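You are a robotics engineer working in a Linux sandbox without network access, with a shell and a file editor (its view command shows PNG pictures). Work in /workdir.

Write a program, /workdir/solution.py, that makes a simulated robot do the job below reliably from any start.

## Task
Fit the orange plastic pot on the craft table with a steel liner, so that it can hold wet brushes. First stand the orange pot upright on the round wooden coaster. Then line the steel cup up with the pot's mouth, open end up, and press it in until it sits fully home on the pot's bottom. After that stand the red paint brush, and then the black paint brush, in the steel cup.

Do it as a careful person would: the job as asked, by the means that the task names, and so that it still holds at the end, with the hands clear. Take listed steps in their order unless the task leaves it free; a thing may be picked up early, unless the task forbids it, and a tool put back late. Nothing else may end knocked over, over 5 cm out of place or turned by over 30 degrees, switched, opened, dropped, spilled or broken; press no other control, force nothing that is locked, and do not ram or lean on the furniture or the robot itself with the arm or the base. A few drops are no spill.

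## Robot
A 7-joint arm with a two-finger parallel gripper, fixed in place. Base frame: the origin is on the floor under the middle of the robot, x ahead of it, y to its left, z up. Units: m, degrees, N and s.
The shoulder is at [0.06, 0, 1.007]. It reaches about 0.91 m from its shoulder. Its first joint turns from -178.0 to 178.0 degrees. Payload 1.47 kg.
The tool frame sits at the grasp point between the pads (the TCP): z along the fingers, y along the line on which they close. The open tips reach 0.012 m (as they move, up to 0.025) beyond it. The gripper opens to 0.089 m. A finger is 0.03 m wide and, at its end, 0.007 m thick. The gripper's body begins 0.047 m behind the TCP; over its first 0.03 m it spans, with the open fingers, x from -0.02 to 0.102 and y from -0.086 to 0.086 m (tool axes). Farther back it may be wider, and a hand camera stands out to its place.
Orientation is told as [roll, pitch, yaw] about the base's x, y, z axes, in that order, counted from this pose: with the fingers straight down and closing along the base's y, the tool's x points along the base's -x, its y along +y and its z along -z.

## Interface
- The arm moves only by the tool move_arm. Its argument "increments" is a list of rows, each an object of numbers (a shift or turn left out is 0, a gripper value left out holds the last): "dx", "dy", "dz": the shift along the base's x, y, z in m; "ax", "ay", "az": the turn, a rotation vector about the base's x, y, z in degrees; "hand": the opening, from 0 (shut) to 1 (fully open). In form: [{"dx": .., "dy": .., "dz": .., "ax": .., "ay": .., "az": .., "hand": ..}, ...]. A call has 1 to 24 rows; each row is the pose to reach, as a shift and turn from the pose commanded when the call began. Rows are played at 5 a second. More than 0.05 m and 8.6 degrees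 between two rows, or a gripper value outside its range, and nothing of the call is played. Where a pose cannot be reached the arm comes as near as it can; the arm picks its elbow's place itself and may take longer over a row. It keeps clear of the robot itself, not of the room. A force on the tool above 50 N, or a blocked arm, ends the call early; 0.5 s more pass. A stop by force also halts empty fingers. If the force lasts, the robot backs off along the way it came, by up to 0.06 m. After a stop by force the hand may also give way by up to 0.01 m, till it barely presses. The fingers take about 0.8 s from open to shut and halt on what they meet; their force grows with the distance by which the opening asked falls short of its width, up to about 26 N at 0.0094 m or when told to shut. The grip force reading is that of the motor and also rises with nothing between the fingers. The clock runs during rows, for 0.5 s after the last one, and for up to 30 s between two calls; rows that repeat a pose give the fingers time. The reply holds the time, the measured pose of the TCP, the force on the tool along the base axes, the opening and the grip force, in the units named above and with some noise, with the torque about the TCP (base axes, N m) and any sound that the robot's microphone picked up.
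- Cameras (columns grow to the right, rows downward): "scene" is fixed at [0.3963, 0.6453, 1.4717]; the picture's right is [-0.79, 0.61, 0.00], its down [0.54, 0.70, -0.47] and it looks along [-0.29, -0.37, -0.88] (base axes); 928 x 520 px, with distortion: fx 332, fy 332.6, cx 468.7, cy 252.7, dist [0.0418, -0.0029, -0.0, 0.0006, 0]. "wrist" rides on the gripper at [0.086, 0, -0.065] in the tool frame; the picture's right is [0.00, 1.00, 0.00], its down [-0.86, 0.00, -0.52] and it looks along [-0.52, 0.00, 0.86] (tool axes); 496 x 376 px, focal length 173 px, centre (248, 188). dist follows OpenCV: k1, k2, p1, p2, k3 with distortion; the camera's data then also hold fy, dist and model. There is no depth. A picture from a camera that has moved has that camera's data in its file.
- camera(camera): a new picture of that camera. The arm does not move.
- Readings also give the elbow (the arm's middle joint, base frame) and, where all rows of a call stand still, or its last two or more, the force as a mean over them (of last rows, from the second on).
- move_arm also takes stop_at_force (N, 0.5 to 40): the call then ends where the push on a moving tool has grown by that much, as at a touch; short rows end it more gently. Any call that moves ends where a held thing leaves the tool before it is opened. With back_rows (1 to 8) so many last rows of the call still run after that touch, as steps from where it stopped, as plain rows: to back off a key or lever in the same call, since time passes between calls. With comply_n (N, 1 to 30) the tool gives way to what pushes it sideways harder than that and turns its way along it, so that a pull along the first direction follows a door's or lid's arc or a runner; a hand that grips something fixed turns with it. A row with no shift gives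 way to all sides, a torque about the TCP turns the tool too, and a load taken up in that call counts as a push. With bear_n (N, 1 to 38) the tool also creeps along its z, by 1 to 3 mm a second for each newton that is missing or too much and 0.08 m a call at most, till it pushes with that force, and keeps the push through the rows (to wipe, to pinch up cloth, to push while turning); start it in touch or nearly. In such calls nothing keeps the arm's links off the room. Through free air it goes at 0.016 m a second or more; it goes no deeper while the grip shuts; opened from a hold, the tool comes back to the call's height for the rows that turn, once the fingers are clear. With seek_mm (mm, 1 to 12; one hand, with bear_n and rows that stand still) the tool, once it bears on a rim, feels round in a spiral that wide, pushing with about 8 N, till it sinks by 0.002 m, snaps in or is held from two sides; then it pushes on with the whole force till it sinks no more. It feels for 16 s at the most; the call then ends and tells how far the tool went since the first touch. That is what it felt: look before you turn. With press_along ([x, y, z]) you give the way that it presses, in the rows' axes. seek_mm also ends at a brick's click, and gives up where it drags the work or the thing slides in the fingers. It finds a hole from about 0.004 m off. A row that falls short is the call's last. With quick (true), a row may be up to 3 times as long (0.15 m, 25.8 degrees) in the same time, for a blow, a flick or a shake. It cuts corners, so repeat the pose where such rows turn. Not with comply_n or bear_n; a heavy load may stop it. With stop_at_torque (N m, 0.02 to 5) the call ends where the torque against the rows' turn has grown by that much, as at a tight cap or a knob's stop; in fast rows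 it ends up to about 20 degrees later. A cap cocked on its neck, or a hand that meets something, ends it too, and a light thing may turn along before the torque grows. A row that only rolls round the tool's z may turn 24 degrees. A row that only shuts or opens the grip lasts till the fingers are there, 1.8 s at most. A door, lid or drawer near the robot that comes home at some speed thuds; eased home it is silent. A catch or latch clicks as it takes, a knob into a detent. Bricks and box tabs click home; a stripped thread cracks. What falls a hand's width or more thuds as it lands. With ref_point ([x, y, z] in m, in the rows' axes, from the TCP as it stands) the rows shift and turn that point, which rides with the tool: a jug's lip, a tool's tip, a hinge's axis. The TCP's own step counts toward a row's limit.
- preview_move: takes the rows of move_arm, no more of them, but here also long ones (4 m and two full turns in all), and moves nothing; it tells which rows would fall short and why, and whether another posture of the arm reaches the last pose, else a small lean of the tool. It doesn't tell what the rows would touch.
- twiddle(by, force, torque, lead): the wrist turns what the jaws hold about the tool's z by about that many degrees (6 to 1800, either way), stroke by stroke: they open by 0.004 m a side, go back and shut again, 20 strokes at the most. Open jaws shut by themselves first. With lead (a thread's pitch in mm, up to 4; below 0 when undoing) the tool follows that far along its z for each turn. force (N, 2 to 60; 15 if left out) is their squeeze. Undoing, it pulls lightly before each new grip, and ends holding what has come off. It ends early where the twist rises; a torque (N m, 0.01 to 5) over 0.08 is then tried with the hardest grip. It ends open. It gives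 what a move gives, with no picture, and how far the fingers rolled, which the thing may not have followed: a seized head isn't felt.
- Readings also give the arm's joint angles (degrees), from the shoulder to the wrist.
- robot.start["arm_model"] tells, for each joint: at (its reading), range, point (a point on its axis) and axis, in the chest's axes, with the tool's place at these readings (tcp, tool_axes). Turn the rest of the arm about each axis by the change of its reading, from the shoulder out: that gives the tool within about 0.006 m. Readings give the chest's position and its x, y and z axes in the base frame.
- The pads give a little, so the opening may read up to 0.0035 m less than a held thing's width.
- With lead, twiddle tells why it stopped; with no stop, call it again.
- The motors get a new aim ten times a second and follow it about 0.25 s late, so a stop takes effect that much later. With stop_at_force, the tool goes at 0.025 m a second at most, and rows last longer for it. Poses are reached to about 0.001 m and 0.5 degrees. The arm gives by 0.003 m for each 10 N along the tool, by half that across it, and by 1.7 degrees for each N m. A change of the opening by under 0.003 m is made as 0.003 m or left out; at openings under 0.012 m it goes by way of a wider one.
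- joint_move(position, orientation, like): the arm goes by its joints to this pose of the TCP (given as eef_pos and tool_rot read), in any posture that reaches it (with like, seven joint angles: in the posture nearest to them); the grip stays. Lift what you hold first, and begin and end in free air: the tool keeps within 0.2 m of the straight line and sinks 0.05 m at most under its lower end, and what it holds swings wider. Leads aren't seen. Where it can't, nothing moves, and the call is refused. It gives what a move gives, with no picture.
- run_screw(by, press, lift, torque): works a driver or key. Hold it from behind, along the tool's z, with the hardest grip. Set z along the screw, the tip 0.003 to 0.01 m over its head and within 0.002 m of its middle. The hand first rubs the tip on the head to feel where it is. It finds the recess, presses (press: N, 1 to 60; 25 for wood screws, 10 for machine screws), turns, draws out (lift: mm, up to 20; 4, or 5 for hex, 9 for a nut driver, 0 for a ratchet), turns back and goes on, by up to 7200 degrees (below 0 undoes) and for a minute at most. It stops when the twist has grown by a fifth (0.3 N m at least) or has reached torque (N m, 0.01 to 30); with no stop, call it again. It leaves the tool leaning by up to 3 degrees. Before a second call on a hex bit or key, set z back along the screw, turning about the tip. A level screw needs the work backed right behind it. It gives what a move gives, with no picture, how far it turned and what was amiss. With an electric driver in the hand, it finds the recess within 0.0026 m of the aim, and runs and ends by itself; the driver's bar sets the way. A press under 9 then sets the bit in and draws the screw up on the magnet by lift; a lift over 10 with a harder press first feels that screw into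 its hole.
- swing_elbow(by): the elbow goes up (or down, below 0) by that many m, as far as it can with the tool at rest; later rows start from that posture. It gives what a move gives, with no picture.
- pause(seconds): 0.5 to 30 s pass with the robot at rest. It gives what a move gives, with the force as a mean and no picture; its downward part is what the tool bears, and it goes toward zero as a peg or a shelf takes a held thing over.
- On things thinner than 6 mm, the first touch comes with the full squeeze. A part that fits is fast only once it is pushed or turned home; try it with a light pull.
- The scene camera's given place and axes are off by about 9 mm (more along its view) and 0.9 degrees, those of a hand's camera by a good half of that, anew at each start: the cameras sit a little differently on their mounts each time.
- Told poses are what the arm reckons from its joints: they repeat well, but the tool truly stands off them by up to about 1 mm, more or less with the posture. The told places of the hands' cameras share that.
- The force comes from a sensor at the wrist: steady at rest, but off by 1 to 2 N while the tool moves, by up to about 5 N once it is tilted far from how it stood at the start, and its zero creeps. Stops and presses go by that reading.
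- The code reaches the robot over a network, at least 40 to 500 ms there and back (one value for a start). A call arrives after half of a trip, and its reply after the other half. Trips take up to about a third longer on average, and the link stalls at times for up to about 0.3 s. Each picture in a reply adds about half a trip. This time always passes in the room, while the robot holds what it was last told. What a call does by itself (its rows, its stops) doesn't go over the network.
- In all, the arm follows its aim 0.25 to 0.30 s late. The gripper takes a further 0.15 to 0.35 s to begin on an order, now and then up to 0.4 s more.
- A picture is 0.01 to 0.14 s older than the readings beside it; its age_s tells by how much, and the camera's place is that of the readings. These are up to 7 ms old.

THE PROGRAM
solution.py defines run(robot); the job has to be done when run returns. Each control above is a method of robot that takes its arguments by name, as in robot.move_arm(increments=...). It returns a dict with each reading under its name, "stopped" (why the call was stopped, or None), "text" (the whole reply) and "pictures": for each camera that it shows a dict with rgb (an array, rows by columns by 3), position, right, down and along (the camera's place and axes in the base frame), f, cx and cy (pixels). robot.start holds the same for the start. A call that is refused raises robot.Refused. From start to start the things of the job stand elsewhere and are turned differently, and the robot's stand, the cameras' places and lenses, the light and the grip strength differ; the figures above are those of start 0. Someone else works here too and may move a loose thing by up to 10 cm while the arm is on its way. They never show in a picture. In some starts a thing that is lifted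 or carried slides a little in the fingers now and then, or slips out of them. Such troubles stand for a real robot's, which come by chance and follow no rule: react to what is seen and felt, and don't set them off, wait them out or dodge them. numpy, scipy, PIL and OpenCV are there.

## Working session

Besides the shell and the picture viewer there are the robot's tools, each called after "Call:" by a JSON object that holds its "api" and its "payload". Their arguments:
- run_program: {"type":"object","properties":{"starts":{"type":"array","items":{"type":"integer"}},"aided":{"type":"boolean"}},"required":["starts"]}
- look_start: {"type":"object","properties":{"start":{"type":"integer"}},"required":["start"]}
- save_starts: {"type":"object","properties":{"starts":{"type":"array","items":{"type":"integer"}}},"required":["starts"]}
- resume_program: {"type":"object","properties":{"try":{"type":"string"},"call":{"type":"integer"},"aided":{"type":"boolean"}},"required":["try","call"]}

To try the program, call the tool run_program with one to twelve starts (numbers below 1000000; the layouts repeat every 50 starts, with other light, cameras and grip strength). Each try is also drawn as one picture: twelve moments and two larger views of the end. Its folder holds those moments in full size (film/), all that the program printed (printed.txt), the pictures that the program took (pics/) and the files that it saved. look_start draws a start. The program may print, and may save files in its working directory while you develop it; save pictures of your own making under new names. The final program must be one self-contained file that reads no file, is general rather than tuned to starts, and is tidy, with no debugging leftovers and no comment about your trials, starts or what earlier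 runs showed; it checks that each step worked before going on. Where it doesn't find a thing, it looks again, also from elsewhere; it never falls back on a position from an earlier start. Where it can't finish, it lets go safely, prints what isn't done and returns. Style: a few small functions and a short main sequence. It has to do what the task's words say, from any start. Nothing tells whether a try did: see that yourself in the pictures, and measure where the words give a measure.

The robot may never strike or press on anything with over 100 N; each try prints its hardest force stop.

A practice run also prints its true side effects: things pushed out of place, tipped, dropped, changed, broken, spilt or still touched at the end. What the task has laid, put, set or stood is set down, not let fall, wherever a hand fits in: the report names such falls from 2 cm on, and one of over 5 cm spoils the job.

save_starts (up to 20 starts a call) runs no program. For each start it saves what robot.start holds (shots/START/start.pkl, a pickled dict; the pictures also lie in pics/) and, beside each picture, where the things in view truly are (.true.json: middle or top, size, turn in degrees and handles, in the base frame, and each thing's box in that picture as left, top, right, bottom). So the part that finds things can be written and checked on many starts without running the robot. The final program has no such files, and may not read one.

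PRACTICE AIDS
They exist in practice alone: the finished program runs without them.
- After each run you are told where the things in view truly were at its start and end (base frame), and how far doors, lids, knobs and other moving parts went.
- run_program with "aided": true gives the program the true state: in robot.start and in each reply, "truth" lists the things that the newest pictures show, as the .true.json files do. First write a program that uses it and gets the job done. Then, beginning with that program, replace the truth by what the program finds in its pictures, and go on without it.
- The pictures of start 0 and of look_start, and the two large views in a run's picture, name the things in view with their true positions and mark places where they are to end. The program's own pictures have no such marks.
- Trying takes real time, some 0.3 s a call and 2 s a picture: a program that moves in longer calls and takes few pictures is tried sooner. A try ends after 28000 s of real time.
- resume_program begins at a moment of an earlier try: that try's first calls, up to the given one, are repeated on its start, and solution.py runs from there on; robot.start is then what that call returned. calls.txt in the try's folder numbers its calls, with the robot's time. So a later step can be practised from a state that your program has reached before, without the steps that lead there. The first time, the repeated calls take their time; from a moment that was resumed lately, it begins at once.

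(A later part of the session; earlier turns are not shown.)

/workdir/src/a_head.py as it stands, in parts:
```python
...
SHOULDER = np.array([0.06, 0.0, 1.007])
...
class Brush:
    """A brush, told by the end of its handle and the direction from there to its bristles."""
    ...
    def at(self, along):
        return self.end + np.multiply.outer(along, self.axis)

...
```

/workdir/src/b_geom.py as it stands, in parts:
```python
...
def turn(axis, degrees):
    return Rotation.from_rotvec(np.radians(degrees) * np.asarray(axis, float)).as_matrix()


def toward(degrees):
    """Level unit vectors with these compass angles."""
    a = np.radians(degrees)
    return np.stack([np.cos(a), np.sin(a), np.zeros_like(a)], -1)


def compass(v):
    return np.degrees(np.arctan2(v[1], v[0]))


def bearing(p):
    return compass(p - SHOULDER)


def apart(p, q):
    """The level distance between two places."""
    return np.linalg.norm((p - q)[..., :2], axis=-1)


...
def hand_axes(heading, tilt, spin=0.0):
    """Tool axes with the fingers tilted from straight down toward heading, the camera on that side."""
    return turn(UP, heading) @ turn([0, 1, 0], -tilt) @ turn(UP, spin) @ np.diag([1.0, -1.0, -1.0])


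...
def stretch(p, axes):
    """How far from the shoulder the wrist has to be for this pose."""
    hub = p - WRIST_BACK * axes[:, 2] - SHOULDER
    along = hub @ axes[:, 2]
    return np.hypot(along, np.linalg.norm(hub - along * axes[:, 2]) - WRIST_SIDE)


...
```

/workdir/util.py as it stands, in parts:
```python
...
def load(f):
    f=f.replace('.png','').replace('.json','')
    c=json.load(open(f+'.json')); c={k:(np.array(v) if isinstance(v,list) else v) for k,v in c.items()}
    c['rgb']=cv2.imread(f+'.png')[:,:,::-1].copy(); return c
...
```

```bash
cd /workdir && ls && cat src/a_head.py src/b_geom.py
```

```text
dev
m1.png
m2.png
mont.py
pics
runs
shots
solution.py
src
start0
t1.py
t2.py
t3.py
t4.py
util.py
"""Stand the orange pot on the coaster, line it with the steel cup, and stand both brushes in it."""
from dataclasses import dataclass
from itertools import product

import cv2
import numpy as np
from scipy.optimize import least_squares
from scipy.spatial.distance import cdist
from scipy.spatial.transform import Rotation

# ---------------------------------------------------------------- dimensions (m, degrees, N)

UP = np.array([0.0, 0.0, 1.0])
TABLE = 0.74
SHOULDER = np.array([0.06, 0.0, 1.007])
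ARM_SPAN = 0.640                          # shoulder to wrist, a little short of straight
WRIST_BACK, WRIST_SIDE = 0.2467, 0.076    # the wrist's place, from the TCP
LENS = np.array([0.086, 0.0, -0.065])     # the hand camera, in the tool frame
FULL_GAP = 0.089

RADIUS = {"pot": 0.040, "cup": 0.035, "coaster": 0.053}
BASE_RADIUS = {"pot": 0.0365, "cup": 0.028, "coaster": 0.055}
HEIGHT = {"pot": 0.095, "cup": 0.075, "coaster": 0.012}
POT_FLOOR, POT_MOUTH = 0.004, 0.0375      # thickness of the bottom, inner radius of the rim
BRUSH_LENGTH, HANDLE_LENGTH, BRUSH_RADIUS = 0.200, 0.145, 0.0053


class Trouble(Exception):
    """A step went wrong; the message says how."""


@dataclass
class Round:
    """The pot, the cup or the coaster, upright, told by the middle of its top."""
    kind: str
    top: np.ndarray

    @property
    def foot(self):
        return self.top - HEIGHT[self.kind] * UP

    def spheres(self):
        levels = np.linspace(0, 1, 2 if self.kind == "coaster" else 5)
        radii = np.interp(levels, [0, 1], [BASE_RADIUS[self.kind], RADIUS[self.kind]]) - 0.002
        return np.vstack([spheres(ring(self.foot + k * (self.top - self.foot), r, 20), 0.002)
                          for k, r in zip(levels, radii)])


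@dataclass
class Brush:
    """A brush, told by the end of its handle and the direction from there to its bristles."""
    kind: str
    end: np.ndarray
    axis: np.ndarray

    def at(self, along):
        return self.end + np.multiply.outer(along, self.axis)

    def spheres(self):
        return spheres(self.at(np.linspace(0.004, BRUSH_LENGTH, 25)), BRUSH_RADIUS)


# ---------------------------------------------------------------- geometry

def unit(v):
    return v / np.linalg.norm(v, axis=-1, keepdims=True)


def turn(axis, degrees):
    return Rotation.from_rotvec(np.radians(degrees) * np.asarray(axis, float)).as_matrix()


def toward(degrees):
    """Level unit vectors with these compass angles."""
    a = np.radians(degrees)
    return np.stack([np.cos(a), np.sin(a), np.zeros_like(a)], -1)


def compass(v):
    return np.degrees(np.arctan2(v[1], v[0]))


def bearing(p):
    return compass(p - SHOULDER)


def apart(p, q):
    """The level distance between two places."""
    return np.linalg.norm((p - q)[..., :2], axis=-1)


def ring(centre, radius, count):
    return centre + radius * toward(np.arange(count) * 360 / count)


def spheres(points, radius):
    return np.column_stack([points, np.full(len(points), radius)])


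def hand_axes(heading, tilt, spin=0.0):
    """Tool axes with the fingers tilted from straight down toward heading, the camera on that side."""
    return turn(UP, heading) @ turn([0, 1, 0], -tilt) @ turn(UP, spin) @ np.diag([1.0, -1.0, -1.0])


def wrist_angles(p, axes):
    """The hand's tilt (two parts) and spin as the arm feels them, from where it points to p."""
    local = turn(UP, -bearing(p)) @ axes
    pivot = np.cross(-UP, local[:, 2])
    tilt = pivot / (np.linalg.norm(pivot) + 1e-12) * np.degrees(np.arccos(np.clip(-local[2, 2], -1, 1)))
    return np.array([tilt[0], tilt[1], compass(turn(tilt, -1) @ local[:, 0])])


def stretch(p, axes):
    """How far from the shoulder the wrist has to be for this pose."""
    hub = p - WRIST_BACK * axes[:, 2] - SHOULDER
    along = hub @ axes[:, 2]
    return np.hypot(along, np.linalg.norm(hub - along * axes[:, 2]) - WRIST_SIDE)


def in_reach(p, axes):
    return stretch(p, axes) <= ARM_SPAN


def drawn_in(p, axes):
    """The place nearest to p, on the way to the shoulder's post, that is in reach."""
    inward = -toward(bearing(p))
    for _ in range(100):
        if in_reach(p, axes):
            break
        p = p + 0.003 * inward
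    return p


def tip_reach(gap):
    """How far beyond the TCP the fingertips are: they swing forward as they shut."""
    return np.sqrt(0.055 ** 2 - (gap / 2 - 0.009) ** 2) - 0.030


def finger_spheres(gap):
    tip = tip_reach(gap)
    return np.array([[x, side * (gap / 2 + 0.005), tip - back, 0.007]
                     for x, side, back in product((-0.009, 0.009), (-1, 1), (0.007, 0.02, 0.033))])


def body_spheres(gap):
    knuckles = [[0, side * (gap / 2 + out), back, 0.019] for side in (-1, 1)
                for out, back in ((0.016, tip_reach(gap) - 0.055), (0.026, -0.062))]
    palm = [[0, -0.03, -0.08, 0.034], [0, 0.03, -0.08, 0.034], [0, -0.015, -0.125, 0.045],
            [0, 0.015, -0.125, 0.045], [-0.04, 0, -0.105, 0.03]]
    camera = [[0.088, 0, -0.07, 0.026], [0.06, 0, -0.097, 0.017]]
    return np.array(knuckles + palm + camera + [[0, 0, -WRIST_BACK, WRIST_SIDE + 0.05]])


def to_base(shape, p, axes):
    return np.column_stack([shape[:, :3] @ axes.T + p, shape[:, 3]])


def to_tool(shape, p, axes):
    return np.column_stack([(shape[:, :3] - p) @ axes, shape[:, 3]])


def room_between(shape, things):
    """The least gap between a set of spheres and these things."""
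    gaps = [(cdist(shape[:, :3], other[:, :3]) - shape[:, 3:] - other[:, 3]).min()
            for other in (thing.spheres() for thing in things)]
    return min(gaps, default=1.0)


def hand_room(poses, gap, things):
    """The least gap of the hand to these things, and of its body to flat things on the table."""
    body = np.vstack([to_base(body_spheres(gap), *pose) for pose in poses])
    fingers = np.vstack([to_base(finger_spheres(gap), *pose) for pose in poses])
    return min(room_between(np.vstack([body, fingers]), things),
               (body[:, 2] - body[:, 3]).min() - TABLE - 0.012)


def straight(start, goal, step, turn_step=7.0):
    """Poses along the straight way from start to goal."""
    shift = goal[0] - start[0]
    rotvec = Rotation.from_matrix(goal[1] @ start[1].T).as_rotvec(degrees=True)
    count = int(np.ceil(max(np.linalg.norm(shift) / step, np.linalg.norm(rotvec) / turn_step, 1)))
    return [(start[0] + k * shift, turn(rotvec, k) @ start[1]) for k in np.arange(1, count + 1) / count]


def arch(start, goal, level, step):
    """Poses that rise to a level, cross over without winding the wrist up, and come down on goal."""
    a, b = (np.array([p[0], p[1], level]) for p, _ in (start, goal))
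    first, last = wrist_angles(*start), wrist_angles(*goal)
    count = int(max(apart(a, b) / step, (np.linalg.norm(last - first) + abs(bearing(a) - bearing(b))) / 7)) + 1
    span = np.array([[bearing(p), apart(p, SHOULDER)] for p in (a, b)])
    poses = straight(start, (a, start[1]), step)
    for k in np.arange(1, count + 1) / count:
        angles, (side, radius) = first + k * (last - first), span[0] + k * (span[1] - span[0])
        p = a + k * (b - a)
        if apart(p, SHOULDER) < min(span[:, 1].min(), 0.5):
            p = SHOULDER + radius * toward(side) + (level - SHOULDER[2]) * UP
        tilted = turn([angles[0], angles[1], 0], 1) @ hand_axes(0, 0, angles[2])
        poses.append((p, turn(UP, bearing(p)) @ tilted))
    poses += straight((b, goal[1]), goal, step)
    return [(drawn_in(p, axes), axes) for p, axes in poses[:-1]] + [goal]
```

```bash
cd /workdir && cat src/c_vision.py src/d_arm.py
```

```text
# ---------------------------------------------------------------- pictures

MAP_STEP = 0.002
# Weights of red, green and blue whose sum rises from a thing's top to what lies round it.
EDGE_COLOUR = {"pot": (-1.0, 1.0, 0.0), "cup": (1.0, 0.0, -1.0), "coaster": (-0.4, -0.4, -0.2)}


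def ramp(value, zero, one):
    return np.clip((value - zero) / (one - zero), 0, 1)


def likeness(rgb, stuff):
    """How much each of these colours looks like that stuff, from 0 to 1."""
    hsv = cv2.cvtColor(np.float32(rgb).reshape(1, -1, 3), cv2.COLOR_RGB2HSV).reshape(rgb.shape)
    hue, sat, light = (hsv[..., 0] + 180) % 360 - 180, hsv[..., 1], hsv[..., 2]
    woody = ramp(hue, 18, 26) * ramp(hue, 62, 50)
    return {"pot": lambda: ramp(sat, 0.62, 0.76) * ramp(hue, -5, 3) * ramp(hue, 40, 32),
            "cup": lambda: ramp(sat, 0.34, 0.22),
            "coaster": lambda: woody * ramp(sat, 0.08, 0.18) * ramp(sat, 0.68, 0.58) * ramp(light, 0.35, 0.5),
            "red": lambda: ramp(np.abs(hue), 20, 12) * ramp(sat, 0.28, 0.42) * ramp(light, 0.25, 0.4),
            "black": lambda: ramp(light, 0.62, 0.45) * ramp(sat, 0.5, 0.35),
            "ferrule": lambda: ramp(sat, 0.34, 0.2) * ramp(light, 0.3, 0.45),
            "bristle": lambda: woody * ramp(sat, 0.22, 0.34)}[stuff]()


class Picture:
    """A picture of the hand camera; mount holds the shift and turn of the camera from its told place."""

    def __init__(self, shot, mount, hidden_by):
        self.rgb = np.float32(shot["rgb"]) / 255
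        self.f, self.centre = shot["f"], np.array([shot["cx"], shot["cy"]]) - 0.5
        if "dist" in shot:
            lens = np.array([[self.f, 0, self.centre[0]], [0, shot["fy"], self.centre[1]], [0, 0, 1]])
            even = np.array([[self.f, 0, self.centre[0]], [0, self.f, self.centre[1]], [0, 0, 1]])
            self.rgb = cv2.undistort(self.rgb, lens, np.array(shot["dist"], float), None, even)
        self.told = np.array(shot["position"]), np.column_stack([shot[k] for k in ("right", "down", "along")])
        self.mount_on(mount)
        self.free = np.ones(self.rgb.shape[:2], np.float32)
        self.free[int(0.89 * len(self.free)):] = 0
        depths = (hidden_by[:, :3] - self.place) @ self.axes[:, 2]
        for pixel, radius in zip(self.project(hidden_by[:, :3]), self.f * (hidden_by[:, 3] + 0.003) / depths):
            cv2.circle(self.free, tuple(int(v) for v in pixel), int(abs(radius)), 0, -1)

    def mount_on(self, mount):
        self.place = self.told[0] + self.told[1] @ mount[:3]
        self.axes = self.told[1] @ turn(mount[3:], 1)

    def project(self, points):
        local = (points - self.place) @ self.axes
        return self.centre + self.f * local[..., :2] / np.maximum(local[..., 2:], 1e-3)

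    def cast(self, pixels, level):
        """Where the rays through these pixels meet a level plane."""
        rays = np.column_stack([(pixels - self.centre) / self.f, np.ones(len(pixels))]) @ self.axes.T
        return self.place + rays * ((level - self.place[2]) / rays[:, 2:])

    def sample(self, points):
        """The colours at a two-dimensional array of points, and whether each is in free view."""
        pixels = np.float32(np.clip(self.project(points), -9, 9999))
        return (cv2.remap(self.rgb, pixels, None, cv2.INTER_LINEAR, borderMode=cv2.BORDER_REPLICATE),
                cv2.remap(self.free, pixels, None, cv2.INTER_LINEAR) > 0.99)

    def plan(self, level, middle, half):
        """The picture laid flat on a level plane: its points, their colours and which are in view."""
        line = np.arange(-half, half, MAP_STEP)
        x, y = np.meshgrid(middle[0] + line, middle[1] + line)
        points = np.dstack([x, y, np.full_like(x, level)])
        rgb, seen = self.sample(points)
        steep = apart(points, self.place) < 1.7 * (self.place[2] - level)
        return points, rgb, seen & steep & (apart(points, SHOULDER) < 1.02)


# ---------------------------------------------------------------- finding round things

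@dataclass
class Sighting:
    """A thing in a picture: how well it fits, and for a round one its rim's pixels and radius."""
    thing: object
    score: float
    picture: Picture
    pixels: np.ndarray = None
    radius: float = 0.0


def round_guesses(picture, kind, level, middle, half):
    """Places where edges stand in a circle of this thing's size round a patch of its colour."""
    points, rgb, seen = picture.plan(level, middle, half + RADIUS[kind])
    shade = cv2.GaussianBlur(rgb @ np.float32(EDGE_COLOUR[kind]), None, 0.8)
    gy, gx = np.gradient(shade)
    weight = seen / (np.hypot(gx, gy) + 0.006)
    size = int(RADIUS[kind] / MAP_STEP) + 4
    y, x = np.mgrid[-size:size + 1, -size:size + 1]
    r = np.hypot(x, y) + 1e-9
    band = np.exp(-0.5 * (r - RADIUS[kind] / MAP_STEP) ** 2)
    disc = r < 0.85 * RADIUS[kind] / MAP_STEP

    def mean(image, kernel):
        return cv2.filter2D(np.float32(image), -1, np.float32(kernel), borderType=cv2.BORDER_CONSTANT)

    edges = (mean(gx * weight, band * x / r) + mean(gy * weight, band * y / r)) / band.sum()
    score = edges * mean(likeness(rgb, kind) * seen, disc / disc.sum())
    peaks = np.argwhere((score == cv2.dilate(score, np.ones((15, 15)))) & (score > 0.05))
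    return [points[i, j] for i, j in sorted(peaks, key=lambda ij: -score[tuple(ij)])[:4]]


def rim_edges(picture, kind, top, radius, width):
    """The strongest edge on each ray across the rim, and how many rays could be looked along."""
    rays = toward(np.arange(0, 360, 4.0))
    if kind == "pot":       # its rim stands out only where no outer wall shows behind it
        rays = rays[rays @ (picture.place - top) < radius]
    offsets = np.linspace(-width, width, 41)
    rgb, seen = picture.sample(top + rays[:, None] * (radius + offsets)[:, None])
    pixel = np.linalg.norm(picture.place - top) / picture.f
    shade = cv2.GaussianBlur(rgb @ np.float32(EDGE_COLOUR[kind]), (0, 1), 0.6 * pixel / (width / 20))
    slope = np.gradient(shade, axis=1) * pixel / (width / 20)
    best = slope.argmax(1)
    good = seen.all(1) & (slope.max(1) > 0.012) & (best > 0) & (best < 40)
    return top + rays[good] * (radius + offsets[best[good]])[:, None], seen.all(1).sum()


def fit_round(picture, kind, top):
    """Fit the rim near a guess; the sighting's score is the share of the rim that lies on the circle."""
    radius = RADIUS[kind]
    pixel = np.linalg.norm(picture.place - top) / picture.f
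    for width in (0.005 + pixel, 0.002 + 1.5 * pixel):
        edges, looked = rim_edges(picture, kind, top, radius, width)
        if len(edges) < 24:
            return None
        fit = least_squares(lambda v: np.hypot(*(edges[:, :2] - v[:2]).T) - v[2], [*top[:2], radius],
                            loss="cauchy", f_scale=0.0005)
        top, radius = np.array([*fit.x[:2], top[2]]), fit.x[2]
    on_rim = np.abs(fit.fun) < 0.0005 + 0.4 * pixel
    rgb, seen = picture.sample(np.stack([ring(top, k * radius, 24) for k in (0.3, 0.6, 0.85)]))
    if on_rim.sum() < 24 or abs(radius / RADIUS[kind] - 1) > 0.13 or not seen.any():
        return None
    score = on_rim.sum() / max(looked, 45) * likeness(rgb, kind)[seen].mean()
    return Sighting(Round(kind, top), score, picture, picture.project(edges[on_rim]), radius)


def find_rounds(picture, kind, level, middle, half):
    fits = [fit_round(picture, kind, guess) for guess in round_guesses(picture, kind, level, middle, half)]
    return [fit for fit in fits if fit]


def fit_mount(groups):
    """The camera's shift and turn that make each group of sightings agree on one rim of the right size."""
    def misfit(v):
        rows = [v[:3] / 0.006, v[3:6] / 0.6]
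        for group, centre in zip(groups, v[6:].reshape(-1, 2)):
            for seen in group:
                seen.picture.mount_on(v[:6])
                edges = seen.picture.cast(seen.pixels, seen.thing.top[2])
                slack = 0.0002 + 0.15 * np.linalg.norm(seen.picture.place - seen.thing.top) / seen.picture.f
                off = np.hypot(*(edges[:, :2] - centre).T) - RADIUS[seen.thing.kind]
                kept = 1.0 if seen.thing.kind == "pot" else 0.15
                rows.append(((off - (1 - kept) * off.mean()) / slack) * np.sqrt(2 / len(off)))
        return np.concatenate(rows)

    start = np.concatenate([np.zeros(6)] + [group[-1].thing.top[:2] for group in groups])
    fit = least_squares(misfit, start, loss="soft_l1", f_scale=0.5, x_scale="jac")
    return fit.x[:6], np.sqrt(2 * fit.cost / sum(map(len, groups)))


# ---------------------------------------------------------------- finding brushes

def brush_scores(picture, kind, ends, axes, shown_from=0.006):
    """How well handle, ferrule and bristles show where brushes with these ends and axes would be."""
    def share(stuff, first, last, aside=0.0):
        points = ends[:, None] + axes[:, None] * np.linspace(first, last, 12)[:, None]
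        rgb, seen = picture.sample(points + aside * unit(np.cross(points - picture.place, axes[:, None])))
        return (likeness(rgb, stuff) * seen).sum(1) / np.maximum(seen.sum(1), 6)

    beside = np.minimum(*(share(kind, shown_from, HANDLE_LENGTH, aside) for aside in (-0.012, 0.012)))
    handle = share(kind, shown_from, HANDLE_LENGTH - 0.002) * share(kind, 0.125, HANDLE_LENGTH - 0.001)
    ferrule = share("ferrule", HANDLE_LENGTH + 0.002, 0.168) * (1 - share(kind, HANDLE_LENGTH + 0.001, 0.156) / 2)
    return handle * (1 - beside) * ferrule * share("bristle", 0.172, 0.19)


def find_lying_brushes(picture, kind, middle, half):
    """Follow each thin streak of the handle's colour and slide a brush along it both ways."""
    points, rgb, seen = picture.plan(TABLE + BRUSH_RADIUS, middle, half + BRUSH_LENGTH / 2)
    shade = rgb[..., 0] - rgb[..., 1] if kind == "red" else -rgb[..., 0]
    disc = cv2.getStructuringElement(cv2.MORPH_ELLIPSE, (11, 11))
    ridge = cv2.morphologyEx(cv2.GaussianBlur(shade, None, 0.7), cv2.MORPH_TOPHAT, disc) * seen
    streaks = (ridge > (0.1 if kind == "red" else 0.15)) & (likeness(rgb, kind) > 0.3)
    count, labels, stats, _ = cv2.connectedComponentsWithStats(np.uint8(streaks))
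    found = []
    for label in np.flatnonzero(stats[1:, cv2.CC_STAT_AREA] > 40) + 1:
        streak = points[labels == label]
        vx, vy, x, y = cv2.fitLine(np.float32(streak[:, :2] / MAP_STEP), cv2.DIST_WELSCH, 0, 0.01, 0.01).ravel()
        centre = np.array([x * MAP_STEP, y * MAP_STEP, streak[0, 2]])
        back = np.tile(np.arange(0, HANDLE_LENGTH, 0.001), 2)
        axes = np.repeat([[vx, vy, 0.0], [-vx, -vy, 0.0]], len(back) // 2, axis=0)
        ends = centre - axes * back[:, None]
        scores = brush_scores(picture, kind, ends, axes)
        best = scores.argmax()
        alike = (scores > 0.9 * scores[best]) & (axes @ axes[best] > 0)
        if alike.any():
            found.append(Sighting(Brush(kind, ends[alike].mean(0), axes[best]), scores[best], picture))
    return found


# ---------------------------------------------------------------- the arm

LEVEL_HAND = np.diag([-1.0, 1.0, -1.0])   # the tool's axes at roll, pitch and yaw zero


def rows_for(start, poses):
    names = ("dx", "dy", "dz", "ax", "ay", "az")
    return [dict(zip(names, map(float, [*(p - start[0]),
                                        *Rotation.from_matrix(axes @ start[1].T).as_rotvec(degrees=True)])))
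            for p, axes in poses]


class Arm:
    """Moves by poses in the base frame; a pose is the TCP's place and the tool's axes."""

    def __init__(self, robot):
        self.robot, self.state = robot, robot.start
        self.load = None        # spheres, in the tool frame, of what the fingers hold

    @property
    def pose(self):
        turned = Rotation.from_euler("xyz", self.state["tool_rot"], degrees=True).as_matrix()
        return np.array(self.state["eef_pos"]), turned @ LEVEL_HAND

    @property
    def gap(self):
        return self.state["finger_gap"]

    def play(self, poses, **options):
        """Follow the poses; tells whether something stopped the arm."""
        poses = list(poses) + [poses[-1]]
        while poses:
            if np.linalg.norm(poses[0][0] - self.pose[0]) > 0.048:
                raise Trouble("the arm fell behind its path")
            self.state = self.robot.move_arm(increments=rows_for(self.pose, poses[:24]), **options)
            if self.state["stopped"]:
                return True
            poses = poses[24:]
        return False

    def follow(self, poses):
        """Go through free air and make sure of the arrival."""
        if self.play(poses):
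            raise Trouble("the arm was stopped: " + self.state["stopped"])
        for _ in range(2):
            if len(straight(self.pose, poses[-1], 0.0015, 1.0)) > 1:
                self.play(straight(self.pose, poses[-1], 0.02))
        if len(straight(self.pose, poses[-1], 0.004, 3.0)) > 1:
            raise Trouble("the arm did not reach its aim")

    def line(self, pose, step=0.025):
        self.follow(straight(self.pose, pose, step))

    def shift(self, by, step=0.025):
        p, axes = self.pose
        self.line((drawn_in(p + by, axes), axes), step)

    def feel(self, pose, force, step=0.004):
        """Creep toward a pose; tells whether the hand met that force on the way."""
        return self.play(straight(self.pose, pose, step), stop_at_force=force)

    def travel(self, goal, things, lowest=TABLE + 0.16):
        """Go to goal over the lowest arch on which the hand and its load clear these things."""
        step = 0.035 if self.load is None else 0.025
        for level in max(lowest, self.pose[0][2], goal[0][2]) + np.arange(0, 0.2, 0.02):
            poses = arch(self.pose, goal, level, step)
            if self.room(poses, things) >= min(0.02, self.room([self.pose, goal], things) - 0.002):
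                break
        self.follow(poses)

    def room(self, poses, things):
        room = hand_room(poses, self.gap, things)
        if self.load is not None:
            room = min(room, room_between(np.vstack([to_base(self.load, *pose) for pose in poses]), things))
        return room

    def open_to(self, gap):
        self.state = self.robot.move_arm(increments=[{"hand": float(min(gap / FULL_GAP, 1))}])

    def raise_elbow(self, pose):
        """Go to a pose high in free air by the joints, with the elbow up and the wrist unwound."""
        angles = Rotation.from_matrix(pose[1] @ LEVEL_HAND).as_euler("xyz", degrees=True)
        self.state = self.robot.joint_move(position=pose[0].tolist(), orientation=angles.tolist(),
                                           like=[float(bearing(pose[0])), 0, 0, 80, 0, 50, 0])
```

```bash
cd /workdir && cat dev/e3.py dev/e4.py; cat t3.py; cat mont.py util.py; ls runs | tail -30
```

```text
def view(top,height,spin=0,back=0.0):
    for tilt in range(25,61,5):
        R=hand_axes(bearing(top),tilt,spin); p=top+height*UP-back*toward(bearing(top))-R@LENS
        if in_reach(p,R): break
    return drawn_in(p,R),R
def run(robot):
    a=Arm(robot); data=[]
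    tr=robot.start['truth']
    def snap(tag):
        r=robot.camera(camera='wrist'); data.append(dict(tag=tag,pic=r['pictures']['wrist'],truth=r['truth'],p=a.p,R=a.R,gap=a.last['finger_gap']))
    az0=np.mean([bearing(np.array(t['centre'])) for t in tr[:5]])
    for k,az in enumerate([10,45,80] if az0>30 else [-25,10,45]):
        p=SHOULDER+toward(az)*0.52+0.03*UP; R=hand_axes(az,31)
        if k==0: a.last=robot.joint_move(position=list(p),orientation=list(rpy_of(R)),like=[az,0,0,80,0,50,0])
        else: a.go(p,R)
        snap('survey')
    for t in tr[:5]:
        top=np.array(t['centre'][:2]+[t['foot_top_z'][1]])
        if t['name']=='pencil cup':
            for sp in (-70,70):
                a.go(*view(top,0.20,sp)); snap('spin')
        if t['name'] in('pencil cup','steel cup'):
            p,R=view(top,0.2); a.go(p,R)
            for tilt in range(0,61,5):
                R=hand_axes(bearing(top),tilt); p=top-0.05*R[:,2]
                if in_reach(p,R): break
            a.go(p,R); snap('hover'); a.go(*view(top,0.24))
        else:
            a.go(*view(top,0.28,0,0.03)); snap('close')
    pickle.dump(data,open('data.pkl','wb'))
def tb(robot,near):
    r=robot.camera(camera='wrist'); B=[t for t in r['truth'] if t['name']=='paint brush']
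    t=min(B,key=lambda t:apart(np.array(t['centre']),near)); ax=toward(t['yaw'])
    return Brush('red',np.array(t['centre'])-0.1*ax,ax),t
def low(p,R,g):
    tip=tip_reach(g); return min((p+R@[x,s*(g/2+w),tip-b])[2] for x in(-.0155,.0155) for s in(-1,1) for w,b in((0.007,0),(0.012,0.008)))-TABLE
def run(robot):
    a=Arm(robot); T=robot.start['truth']; c=np.array(T[3]['centre'])
    a.raise_elbow((c+[0,0,.25],hand_axes(bearing(c),0)))
    for tilt,roll,skew in [(0,0,0),(35,0,0),(0,20,0),(0,33,0),(35,0,45),(35,0,-60),(35,18,45),(30,25,-30)]:
        b,t=tb(robot,c); c=b.at(.1)
        h=compass(b.axis)
        if toward(h)@toward(bearing(c))<0: h+=180
        h+=skew
        R=hand_axes(h,tilt)
        sg=np.sign(np.cross(toward(h),toward(bearing(c)))[2]) or 1
        R=turn(toward(h),sg*roll)@R
        G=np.array([*b.at(.1)[:2],TABLE+BRUSH_RADIUS])
        def at(g,clear=.0005):
            x=-0.011 if tilt else 0
            p=G-R@[x,0,tip_reach(0.01)]
            return p+R[:,2]*(-(low(p,R,g)-clear)/R[2,2]),R
        g0=0.03+abs(skew)*0.0007
        a.open_to(g0); a.travel((at(g0)[0]-.05*R[:,2],R),[],lowest=0); s=a.feel(at(g0),6)
        gaps=[g for g in (0.045,0.032,0.02) if g<g0-.005 and roll]
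        for g in gaps: a.open_to(g); s=a.feel(at(g),6) or s
        if roll: s=a.feel(at(0.012),10) or s
        a.open_to(0); g1=a.gap; F=a.state['force']
        a.play(straight(a.pose,(a.pose[0]+0.03*UP,R),.01)); b2,t2=tb(robot,c)
        print(tilt,roll,skew,'stop',s,'gap',g1,a.gap,F,'|',t['centre'],t['yaw'],'->',t2['centre'],t2['yaw'],t2['tilt'],t2['foot_top_z'],a.state['stopped'])
        a.play(straight(a.pose,(a.pose[0]-0.029*UP,R),.01)); a.open_to(0.02); a.play(straight(a.pose,(a.pose[0]+0.08*UP,R),.02))
exec(''.join(open('src/'+f).read() for f in ['a_head.py','b_geom.py','c_vision.py']))
import pickle,glob,json,time,sys
names=['pot','coaster','cup','red','black']
for d in sorted(glob.glob('runs/008_*')):
    D=pickle.load(open(d+'/data.pkl','rb'))
    st=int(d.split('start')[1]); T=json.load(open(f'shots/{st}/pics/000_scene.true.json'))['things']
    true={n:np.array(t['centre']) for n,t in zip(names,T)}; yaw={n:t['yaw'] for n,t in zip(names,T)}
    def pics(m): return [Picture(x['pic'],m,to_base(np.vstack([finger_spheres(x['gap']),body_spheres(x['gap'])[:4]]),x['p'],x['R'])) for x in D]
    groups={n:[] for n in names[:3]}
    t0=time.time()
    for k,pic in enumerate(pics(np.zeros(6))[:5]):
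        for n in groups:
            for s in find_rounds(pic,n,TABLE+HEIGHT[n],pic.place,0.55):
                if s.score>.5 and apart(s.thing.top,true[n])<.025: groups[n].append(s)
    m,res=fit_mount([g for g in groups.values() if g])
    out='%2d n=%s res %.2f m=%s|'%(st,[len(g) for g in groups.values()],res,np.round(np.r_[m[:3]*1e3,m[3:]],1))
    P=pics(m); close=dict(pot=5,coaster=6,cup=7,red=8,black=9)
    for n in names:
        good=[];bad=[0];err=None
        for k,pic in enumerate(P):
            S=find_rounds(pic,n,TABLE+HEIGHT[n],pic.place,0.55) if n in HEIGHT else find_lying_brushes(pic,n,pic.place,0.5)
            g=0
            for s in S:
                c=s.thing.top if n in HEIGHT else s.thing.at(0.1)
                if apart(c,true[n])<.015:
                    g=max(g,s.score)
                    if k==close[n] and g==s.score: err=(apart(c,true[n])*1e3,(s.radius-RADIUS[n])*1e3 if n in HEIGHT else (compass(s.thing.axis)-yaw[n]+180)%360-180)
                else: bad.append(s.score)
            good.append(g)
        out+=' %s %.2f/%.2f/b%.2f e%s|'%(n[:3],max(good[:3]),good[close[n]],max(bad),'%.1f,%.1f'%err if err else None)
    print(out)
import sys,cv2,numpy as np
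def mont(files,out,cols,scale=1.0):
    ims=[cv2.imread(f) if isinstance(f,str) else f for f in files]
    ims=[cv2.resize(i,None,fx=scale,fy=scale,interpolation=cv2.INTER_AREA if scale<1 else cv2.INTER_CUBIC) for i in ims]
    h=max(i.shape[0] for i in ims);w=max(i.shape[1] for i in ims)
    rows=-(-len(ims)//cols)
    M=np.zeros((rows*h,cols*w,3),np.uint8)
    for k,i in enumerate(ims):
        M[k//cols*h:k//cols*h+i.shape[0],k%cols*w:k%cols*w+i.shape[1]]=i
    cv2.imwrite(out,M)
if __name__=='__main__':
    mont(sys.argv[4:],sys.argv[1],int(sys.argv[2]),float(sys.argv[3]))
import json,cv2,numpy as np
def load(f):
    f=f.replace('.png','').replace('.json','')
    c=json.load(open(f+'.json')); c={k:(np.array(v) if isinstance(v,list) else v) for k,v in c.items()}
    c['rgb']=cv2.imread(f+'.png')[:,:,::-1].copy(); return c
def proj(c,P):
    d=np.asarray(P,float)-c['position']; z=d@c['along']; x=d@c['right']/z; y=d@c['down']/z
    if 'dist' in c:
        k1,k2,p1,p2,k3=c['dist']; r=x*x+y*y; g=1+k1*r+k2*r*r+k3*r**3
        x,y=x*g+2*p1*x*y+p2*(r+2*x*x),y*g+p1*(r+2*y*y)+2*p2*x*y
    return np.stack([c['f']*x+c['cx'],c.get('fy',c['f'])*y+c['cy']],-1)
def ortho(c,ctr,z,half,res):
    g=np.arange(-half,half+1e-9,res); X,Y=np.meshgrid(ctr[0]+g,ctr[1]-g)
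    uv=proj(c,np.stack([X,Y,np.full_like(X,z)],-1)).astype(np.float32)
    return cv2.remap(c['rgb'],uv[...,0]-.5,uv[...,1]-.5,cv2.INTER_CUBIC)
003_start13
004_start13
005_start13
006_start13
007_start13
008_start0
008_start1
008_start11
008_start12
008_start15
008_start2
008_start22
008_start24
008_start27
008_start3
008_start8
008_start9
009_start1
```

View /workdir/start0/pics/000_scene.png

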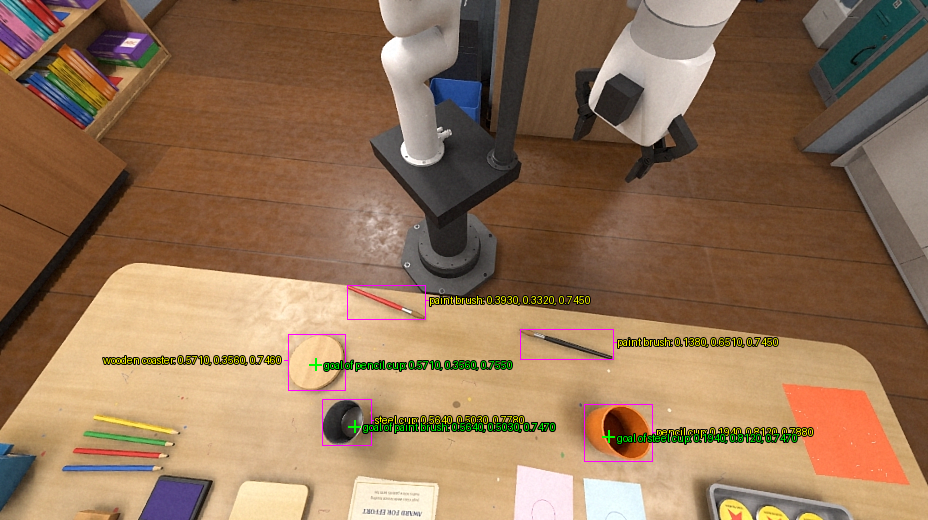

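```bash
cd /workdir && ls runs/009_start1 runs/009_start1/film && cat runs/009_start1/printed.txt && python3 -c "
import json,numpy as np
for s in range(30):
    T=json.load(open(f'shots/{s}/pics/000_scene.true.json'))['things']
    o='%2d'%s
    for t,n in zip(T,['pot','coa','cup','red','blk']):
        c=np.array(t['centre']); r=np.hypot(c[0]-.06,c[1]); b=np.degrees(np.arctan2(c[1],c[0]-.06))
        o+=' %s %.2f@%3.0f'%(n,r,b)
        if n in('red','blk'): o+=' y%4.0f'%((t['yaw']-b+180)%360-180)
    print(o)
"
```

```text
runs/009_start1:
calls.txt
film
film.png
pics
printed.txt
solution.py

runs/009_start1/film:
00_0s.png
01_12s.png
02_23s.png
03_41s.png
04_52s.png
05_62s.png
06_75s.png
07_90s.png
08_101s.png
09_122s.png
10_137s.png
11_152s.png
0 0 0 stop False gap 0.0124 0.0124 [0.0, -0.2, 0.5] | [0.564, 0.225, 0.745] -28.0 -> [0.564, 0.225, 0.775] -28.0 1 [0.769, 0.781] None
35 0 0 stop False gap 0.0124 0.0124 [0.2, -0.1, 0.0] | [0.564, 0.225, 0.745] -28.0 -> [0.564, 0.226, 0.775] -28.0 0 [0.77, 0.781] None
0 20 0 stop False gap 0.0113 0.0113 [0.2, 0.0, 0.3] | [0.564, 0.226, 0.745] -28.0 -> [0.565, 0.225, 0.776] -28.0 0 [0.77, 0.781] None
0 33 0 stop False gap 0.0 0.0 [-0.4, -0.4, 5.0] | [0.564, 0.225, 0.745] -28.0 -> [0.565, 0.227, 0.745] -28.0 0 [0.74, 0.751] stopped in row 3: the held thing left the tool; the commanded pose is now the measured one
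35 0 45 stop False gap 0.0 0.0 [-1.1, -4.1, 20.2] | [0.57, 0.231, 0.745] -28.0 -> [0.567, 0.235, 0.745] -25.0 0 [0.74, 0.751] stopped in row 3: the held thing left the tool; the commanded pose is now the measured one
35 0 -60 stop False gap 0.008 0.0 [-1.8, -3.3, 23.8] | [0.567, 0.244, 0.745] -25.0 -> [0.564, 0.246, 0.745] -31.0 0 [0.74, 0.751] stopped in row 5: the held thing left the tool; the commanded pose is now the measured one
35 18 45 stop False gap 0.0 0.0 [-0.9, -0.6, 10.2] | [0.567, 0.245, 0.745] -31.0 -> [0.567, 0.246, 0.745] -31.0 0 [0.74, 0.751] stopped in row 3: the held thing left the tool; the commanded pose is now the measured one
30 25 -30 stop False gap 0.0 0.0 [-0.4, -1.4, 4.1] | [0.57, 0.25, 0.745] -31.0 -> [0.573, 0.254, 0.745] -32.0 0 [0.74, 0.751] stopped in row 3: the held thing left the tool; the commanded pose is now the measured one
 0 pot 0.82@ 81 coa 0.62@ 35 cup 0.71@ 45 red 0.47@ 45 y  75 blk 0.66@ 83 y-138
 1 pot 0.73@ 67 coa 0.71@ 49 cup 0.70@ 36 red 0.55@ 24 y -52 blk 0.56@ 66 y -85
 2 pot 0.76@ 74 coa 0.64@ 49 cup 0.64@ 36 red 0.54@ 61 y  63 blk 0.68@ 81 y-148
 3 pot 0.79@ 81 coa 0.76@ 52 cup 0.78@ 31 red 0.59@ 22 y -28 blk 0.78@ 62 y   3
 4 pot 0.75@ 86 coa 0.66@ 62 cup 0.55@ 43 red 0.47@ 31 y 106 blk 0.57@ 74 y-104
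 5 pot 0.71@ 90 coa 0.62@ 61 cup 0.62@ 29 red 0.40@ 44 y  92 blk 0.65@ 82 y -28
 6 pot 0.49@ 51 coa 0.65@ 72 cup 0.68@ 29 red 0.51@ 31 y -56 blk 0.72@ 59 y-122
 7 pot 0.78@ 74 coa 0.66@ 54 cup 0.56@ 41 red 0.58@ 27 y 176 blk 0.65@ 88 y  25
 8 pot 0.70@ 67 coa 0.77@ 54 cup 0.55@ 37 red 0.74@ 33 y 157 blk 0.75@ 84 y -41
 9 pot 0.74@ 70 coa 0.76@ 57 cup 0.80@ 24 red 0.72@ 37 y  33 blk 0.75@ 86 y 159
10 pot 0.57@ 61 coa 0.71@ 56 cup 0.58@ 43 red 0.47@ 45 y  88 blk 0.60@ 77 y   7
11 pot 0.78@ 65 coa 0.64@ 45 cup 0.76@ 29 red 0.61@ 27 y 122 blk 0.61@ 66 y 170
12 pot 0.84@ 75 coa 0.66@ 42 cup 0.57@ 24 red 0.53@ 45 y  91 blk 0.63@ 76 y  84
13 pot 0.54@ 69 coa 0.68@ 57 cup 0.60@ 20 red 0.53@ 37 y -88 blk 0.61@ 84 y-101
14 pot 0.72@ 68 coa 0.56@ 55 cup 0.70@ 53 red 0.61@ 28 y  13 blk 0.73@ 82 y -12
15 pot 0.76@ 70 coa 0.69@ 55 cup 0.75@ 31 red 0.58@ 29 y -75 blk 0.70@ 83 y -38
16 pot 0.71@ 74 coa 0.55@ 56 cup 0.51@ 34 red 0.48@ 45 y  -4 blk 0.51@ 76 y  59
17 pot 0.68@ 67 coa 0.65@ 54 cup 0.64@ 30 red 0.49@ 25 y -89 blk 0.59@ 84 y  25
18 pot 0.74@ 64 coa 0.70@ 47 cup 0.55@ 30 red 0.76@ 28 y 116 blk 0.67@ 72 y  59
19 pot 0.69@ 68 coa 0.64@ 57 cup 0.65@ 42 red 0.54@ 13 y  -7 blk 0.67@ 81 y  -4
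20 pot 0.70@ 86 coa 0.67@ 59 cup 0.76@ 35 red 0.57@ 37 y-160 blk 0.74@ 71 y -39
21 pot 0.84@ 76 coa 0.74@ 69 cup 0.60@ 22 red 0.72@ 53 y-160 blk 0.57@ 54 y  67
22 pot 0.76@ 95 coa 0.66@ 63 cup 0.63@ 39 red 0.47@ 44 y-149 blk 0.64@ 73 y 155
23 pot 0.76@ 66 coa 0.76@ 50 cup 0.55@ 45 red 0.63@ 28 y -12 blk 0.63@ 76 y  62
24 pot 0.69@ 85 coa 0.63@ 64 cup 0.69@ 39 red 0.63@ 26 y -32 blk 0.84@ 80 y  64
25 pot 0.60@ 75 coa 0.61@ 59 cup 0.56@ 28 red 0.45@ 38 y  97 blk 0.51@ 73 y  62
26 pot 0.57@ 63 coa 0.77@ 64 cup 0.67@ 43 red 0.76@ 24 y-176 blk 0.76@ 79 y -79
27 pot 0.58@ 26 coa 0.70@  2 cup 0.50@  5 red 0.66@-17 y  36 blk 0.83@ 35 y -70
28 pot 0.71@ 52 coa 0.53@ 66 cup 0.57@ 36 red 0.46@ 41 y -72 blk 0.71@ 75 y -40
29 pot 0.79@ 75 coa 0.58@ 53 cup 0.60@ 37 red 0.60@ 22 y -24 blk 0.59@ 76 y  50
```

```bash
cd /workdir && cat > t5.py <<'E'
exec(''.join(open('src/'+f).read() for f in ['a_head.py','b_geom.py']))
import json
def best(b,span=.640,smin=0.02):
    for roll in range(0,50,1):
        for s in np.arange(smin,.161,.01):
            for phi in range(-55,56,5):
                for sg in(1,-1):
                    R=turn(b.axis,sg*roll)@hand_axes(compass(b.axis),phi)
                    p=b.at(s)-0.022*R[:,2]
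                    if stretch(p,R)<=span: return roll,round(s,2),phi
for st in range(30):
    T=json.load(open(f'shots/{st}/pics/000_scene.true.json'))['things']
    for t in T[3:5]:
        ax=toward(t['yaw']); b=Brush('red',np.array(t['centre'])-.1*ax,ax)
        r=apart(b.at(.1),SHOULDER)
        if r>.72: print(st,'%.2f'%r,'%.0f'%((t['yaw']-bearing(b.at(.1))+180)%360-180),best(b),best(b,.645))
for r in(.78,.8,.82,.84,.86):
    for off in(90,75,60):
        ax=toward(off); b=Brush('red',SHOULDER*[1,1,0]+[r,0,.745]-.1*ax,ax); print(r,off,best(b),best(b,.645),end=' | ')
    print()
E
python3 t5.py
```

```text
3 0.78 3 (0, np.float64(0.02), 0) (0, np.float64(0.02), 0)
6 0.72 -122 (0, np.float64(0.02), -55) (0, np.float64(0.02), -55)
8 0.74 157 (0, np.float64(0.02), -55) (0, np.float64(0.02), -55)
8 0.75 -41 (0, np.float64(0.02), -5) (0, np.float64(0.02), -5)
9 0.75 159 (0, np.float64(0.02), -55) (0, np.float64(0.02), -55)
14 0.73 -12 (0, np.float64(0.02), -10) (0, np.float64(0.02), -10)
18 0.76 116 (0, np.float64(0.05), -55) (0, np.float64(0.03), -55)
20 0.74 -39 (0, np.float64(0.02), -5) (0, np.float64(0.02), -10)
24 0.84 64 (15, np.float64(0.02), 25) (13, np.float64(0.02), 30)
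26 0.76 -176 (0, np.float64(0.02), -55) (0, np.float64(0.02), -55)
26 0.76 -79 (7, np.float64(0.02), 10) (6, np.float64(0.02), 5)
27 0.83 -70 (18, np.float64(0.02), 20) (17, np.float64(0.02), 15)
0.78 90 (15, np.float64(0.02), -10) (14, np.float64(0.02), -15) | 0.78 75 (10, np.float64(0.02), 5) (8, np.float64(0.02), 15) | 0.78 60 (0, np.float64(0.02), 20) (0, np.float64(0.02), 15) | 
0.8 90 (20, np.float64(0.03), -10) (19, np.float64(0.02), -15) | 0.8 75 (14, np.float64(0.02), 15) (13, np.float64(0.02), 10) | 0.8 60 (0, np.float64(0.02), 35) (0, np.float64(0.02), 30) | 
0.82 90 (25, np.float64(0.08), -5) (24, np.float64(0.04), -10) | 0.82 75 (20, np.float64(0.02), 5) (18, np.float64(0.02), 10) | 0.82 60 (5, np.float64(0.02), 40) (3, np.float64(0.02), 45) | 
0.84 90 (32, np.float64(0.03), -5) (30, np.float64(0.05), -5) | 0.84 75 (25, np.float64(0.02), 10) (24, np.float64(0.02), 5) | 0.84 60 (12, np.float64(0.02), 30) (10, np.float64(0.02), 35) | 
0.86 90 (39, np.float64(0.09), 0) (37, np.float64(0.07), 0) | 0.86 75 (32, np.float64(0.02), 5) (30, np.float64(0.02), 10) | 0.86 60 (18, np.float64(0.02), 35) (17, np.float64(0.02), 30) | 
```

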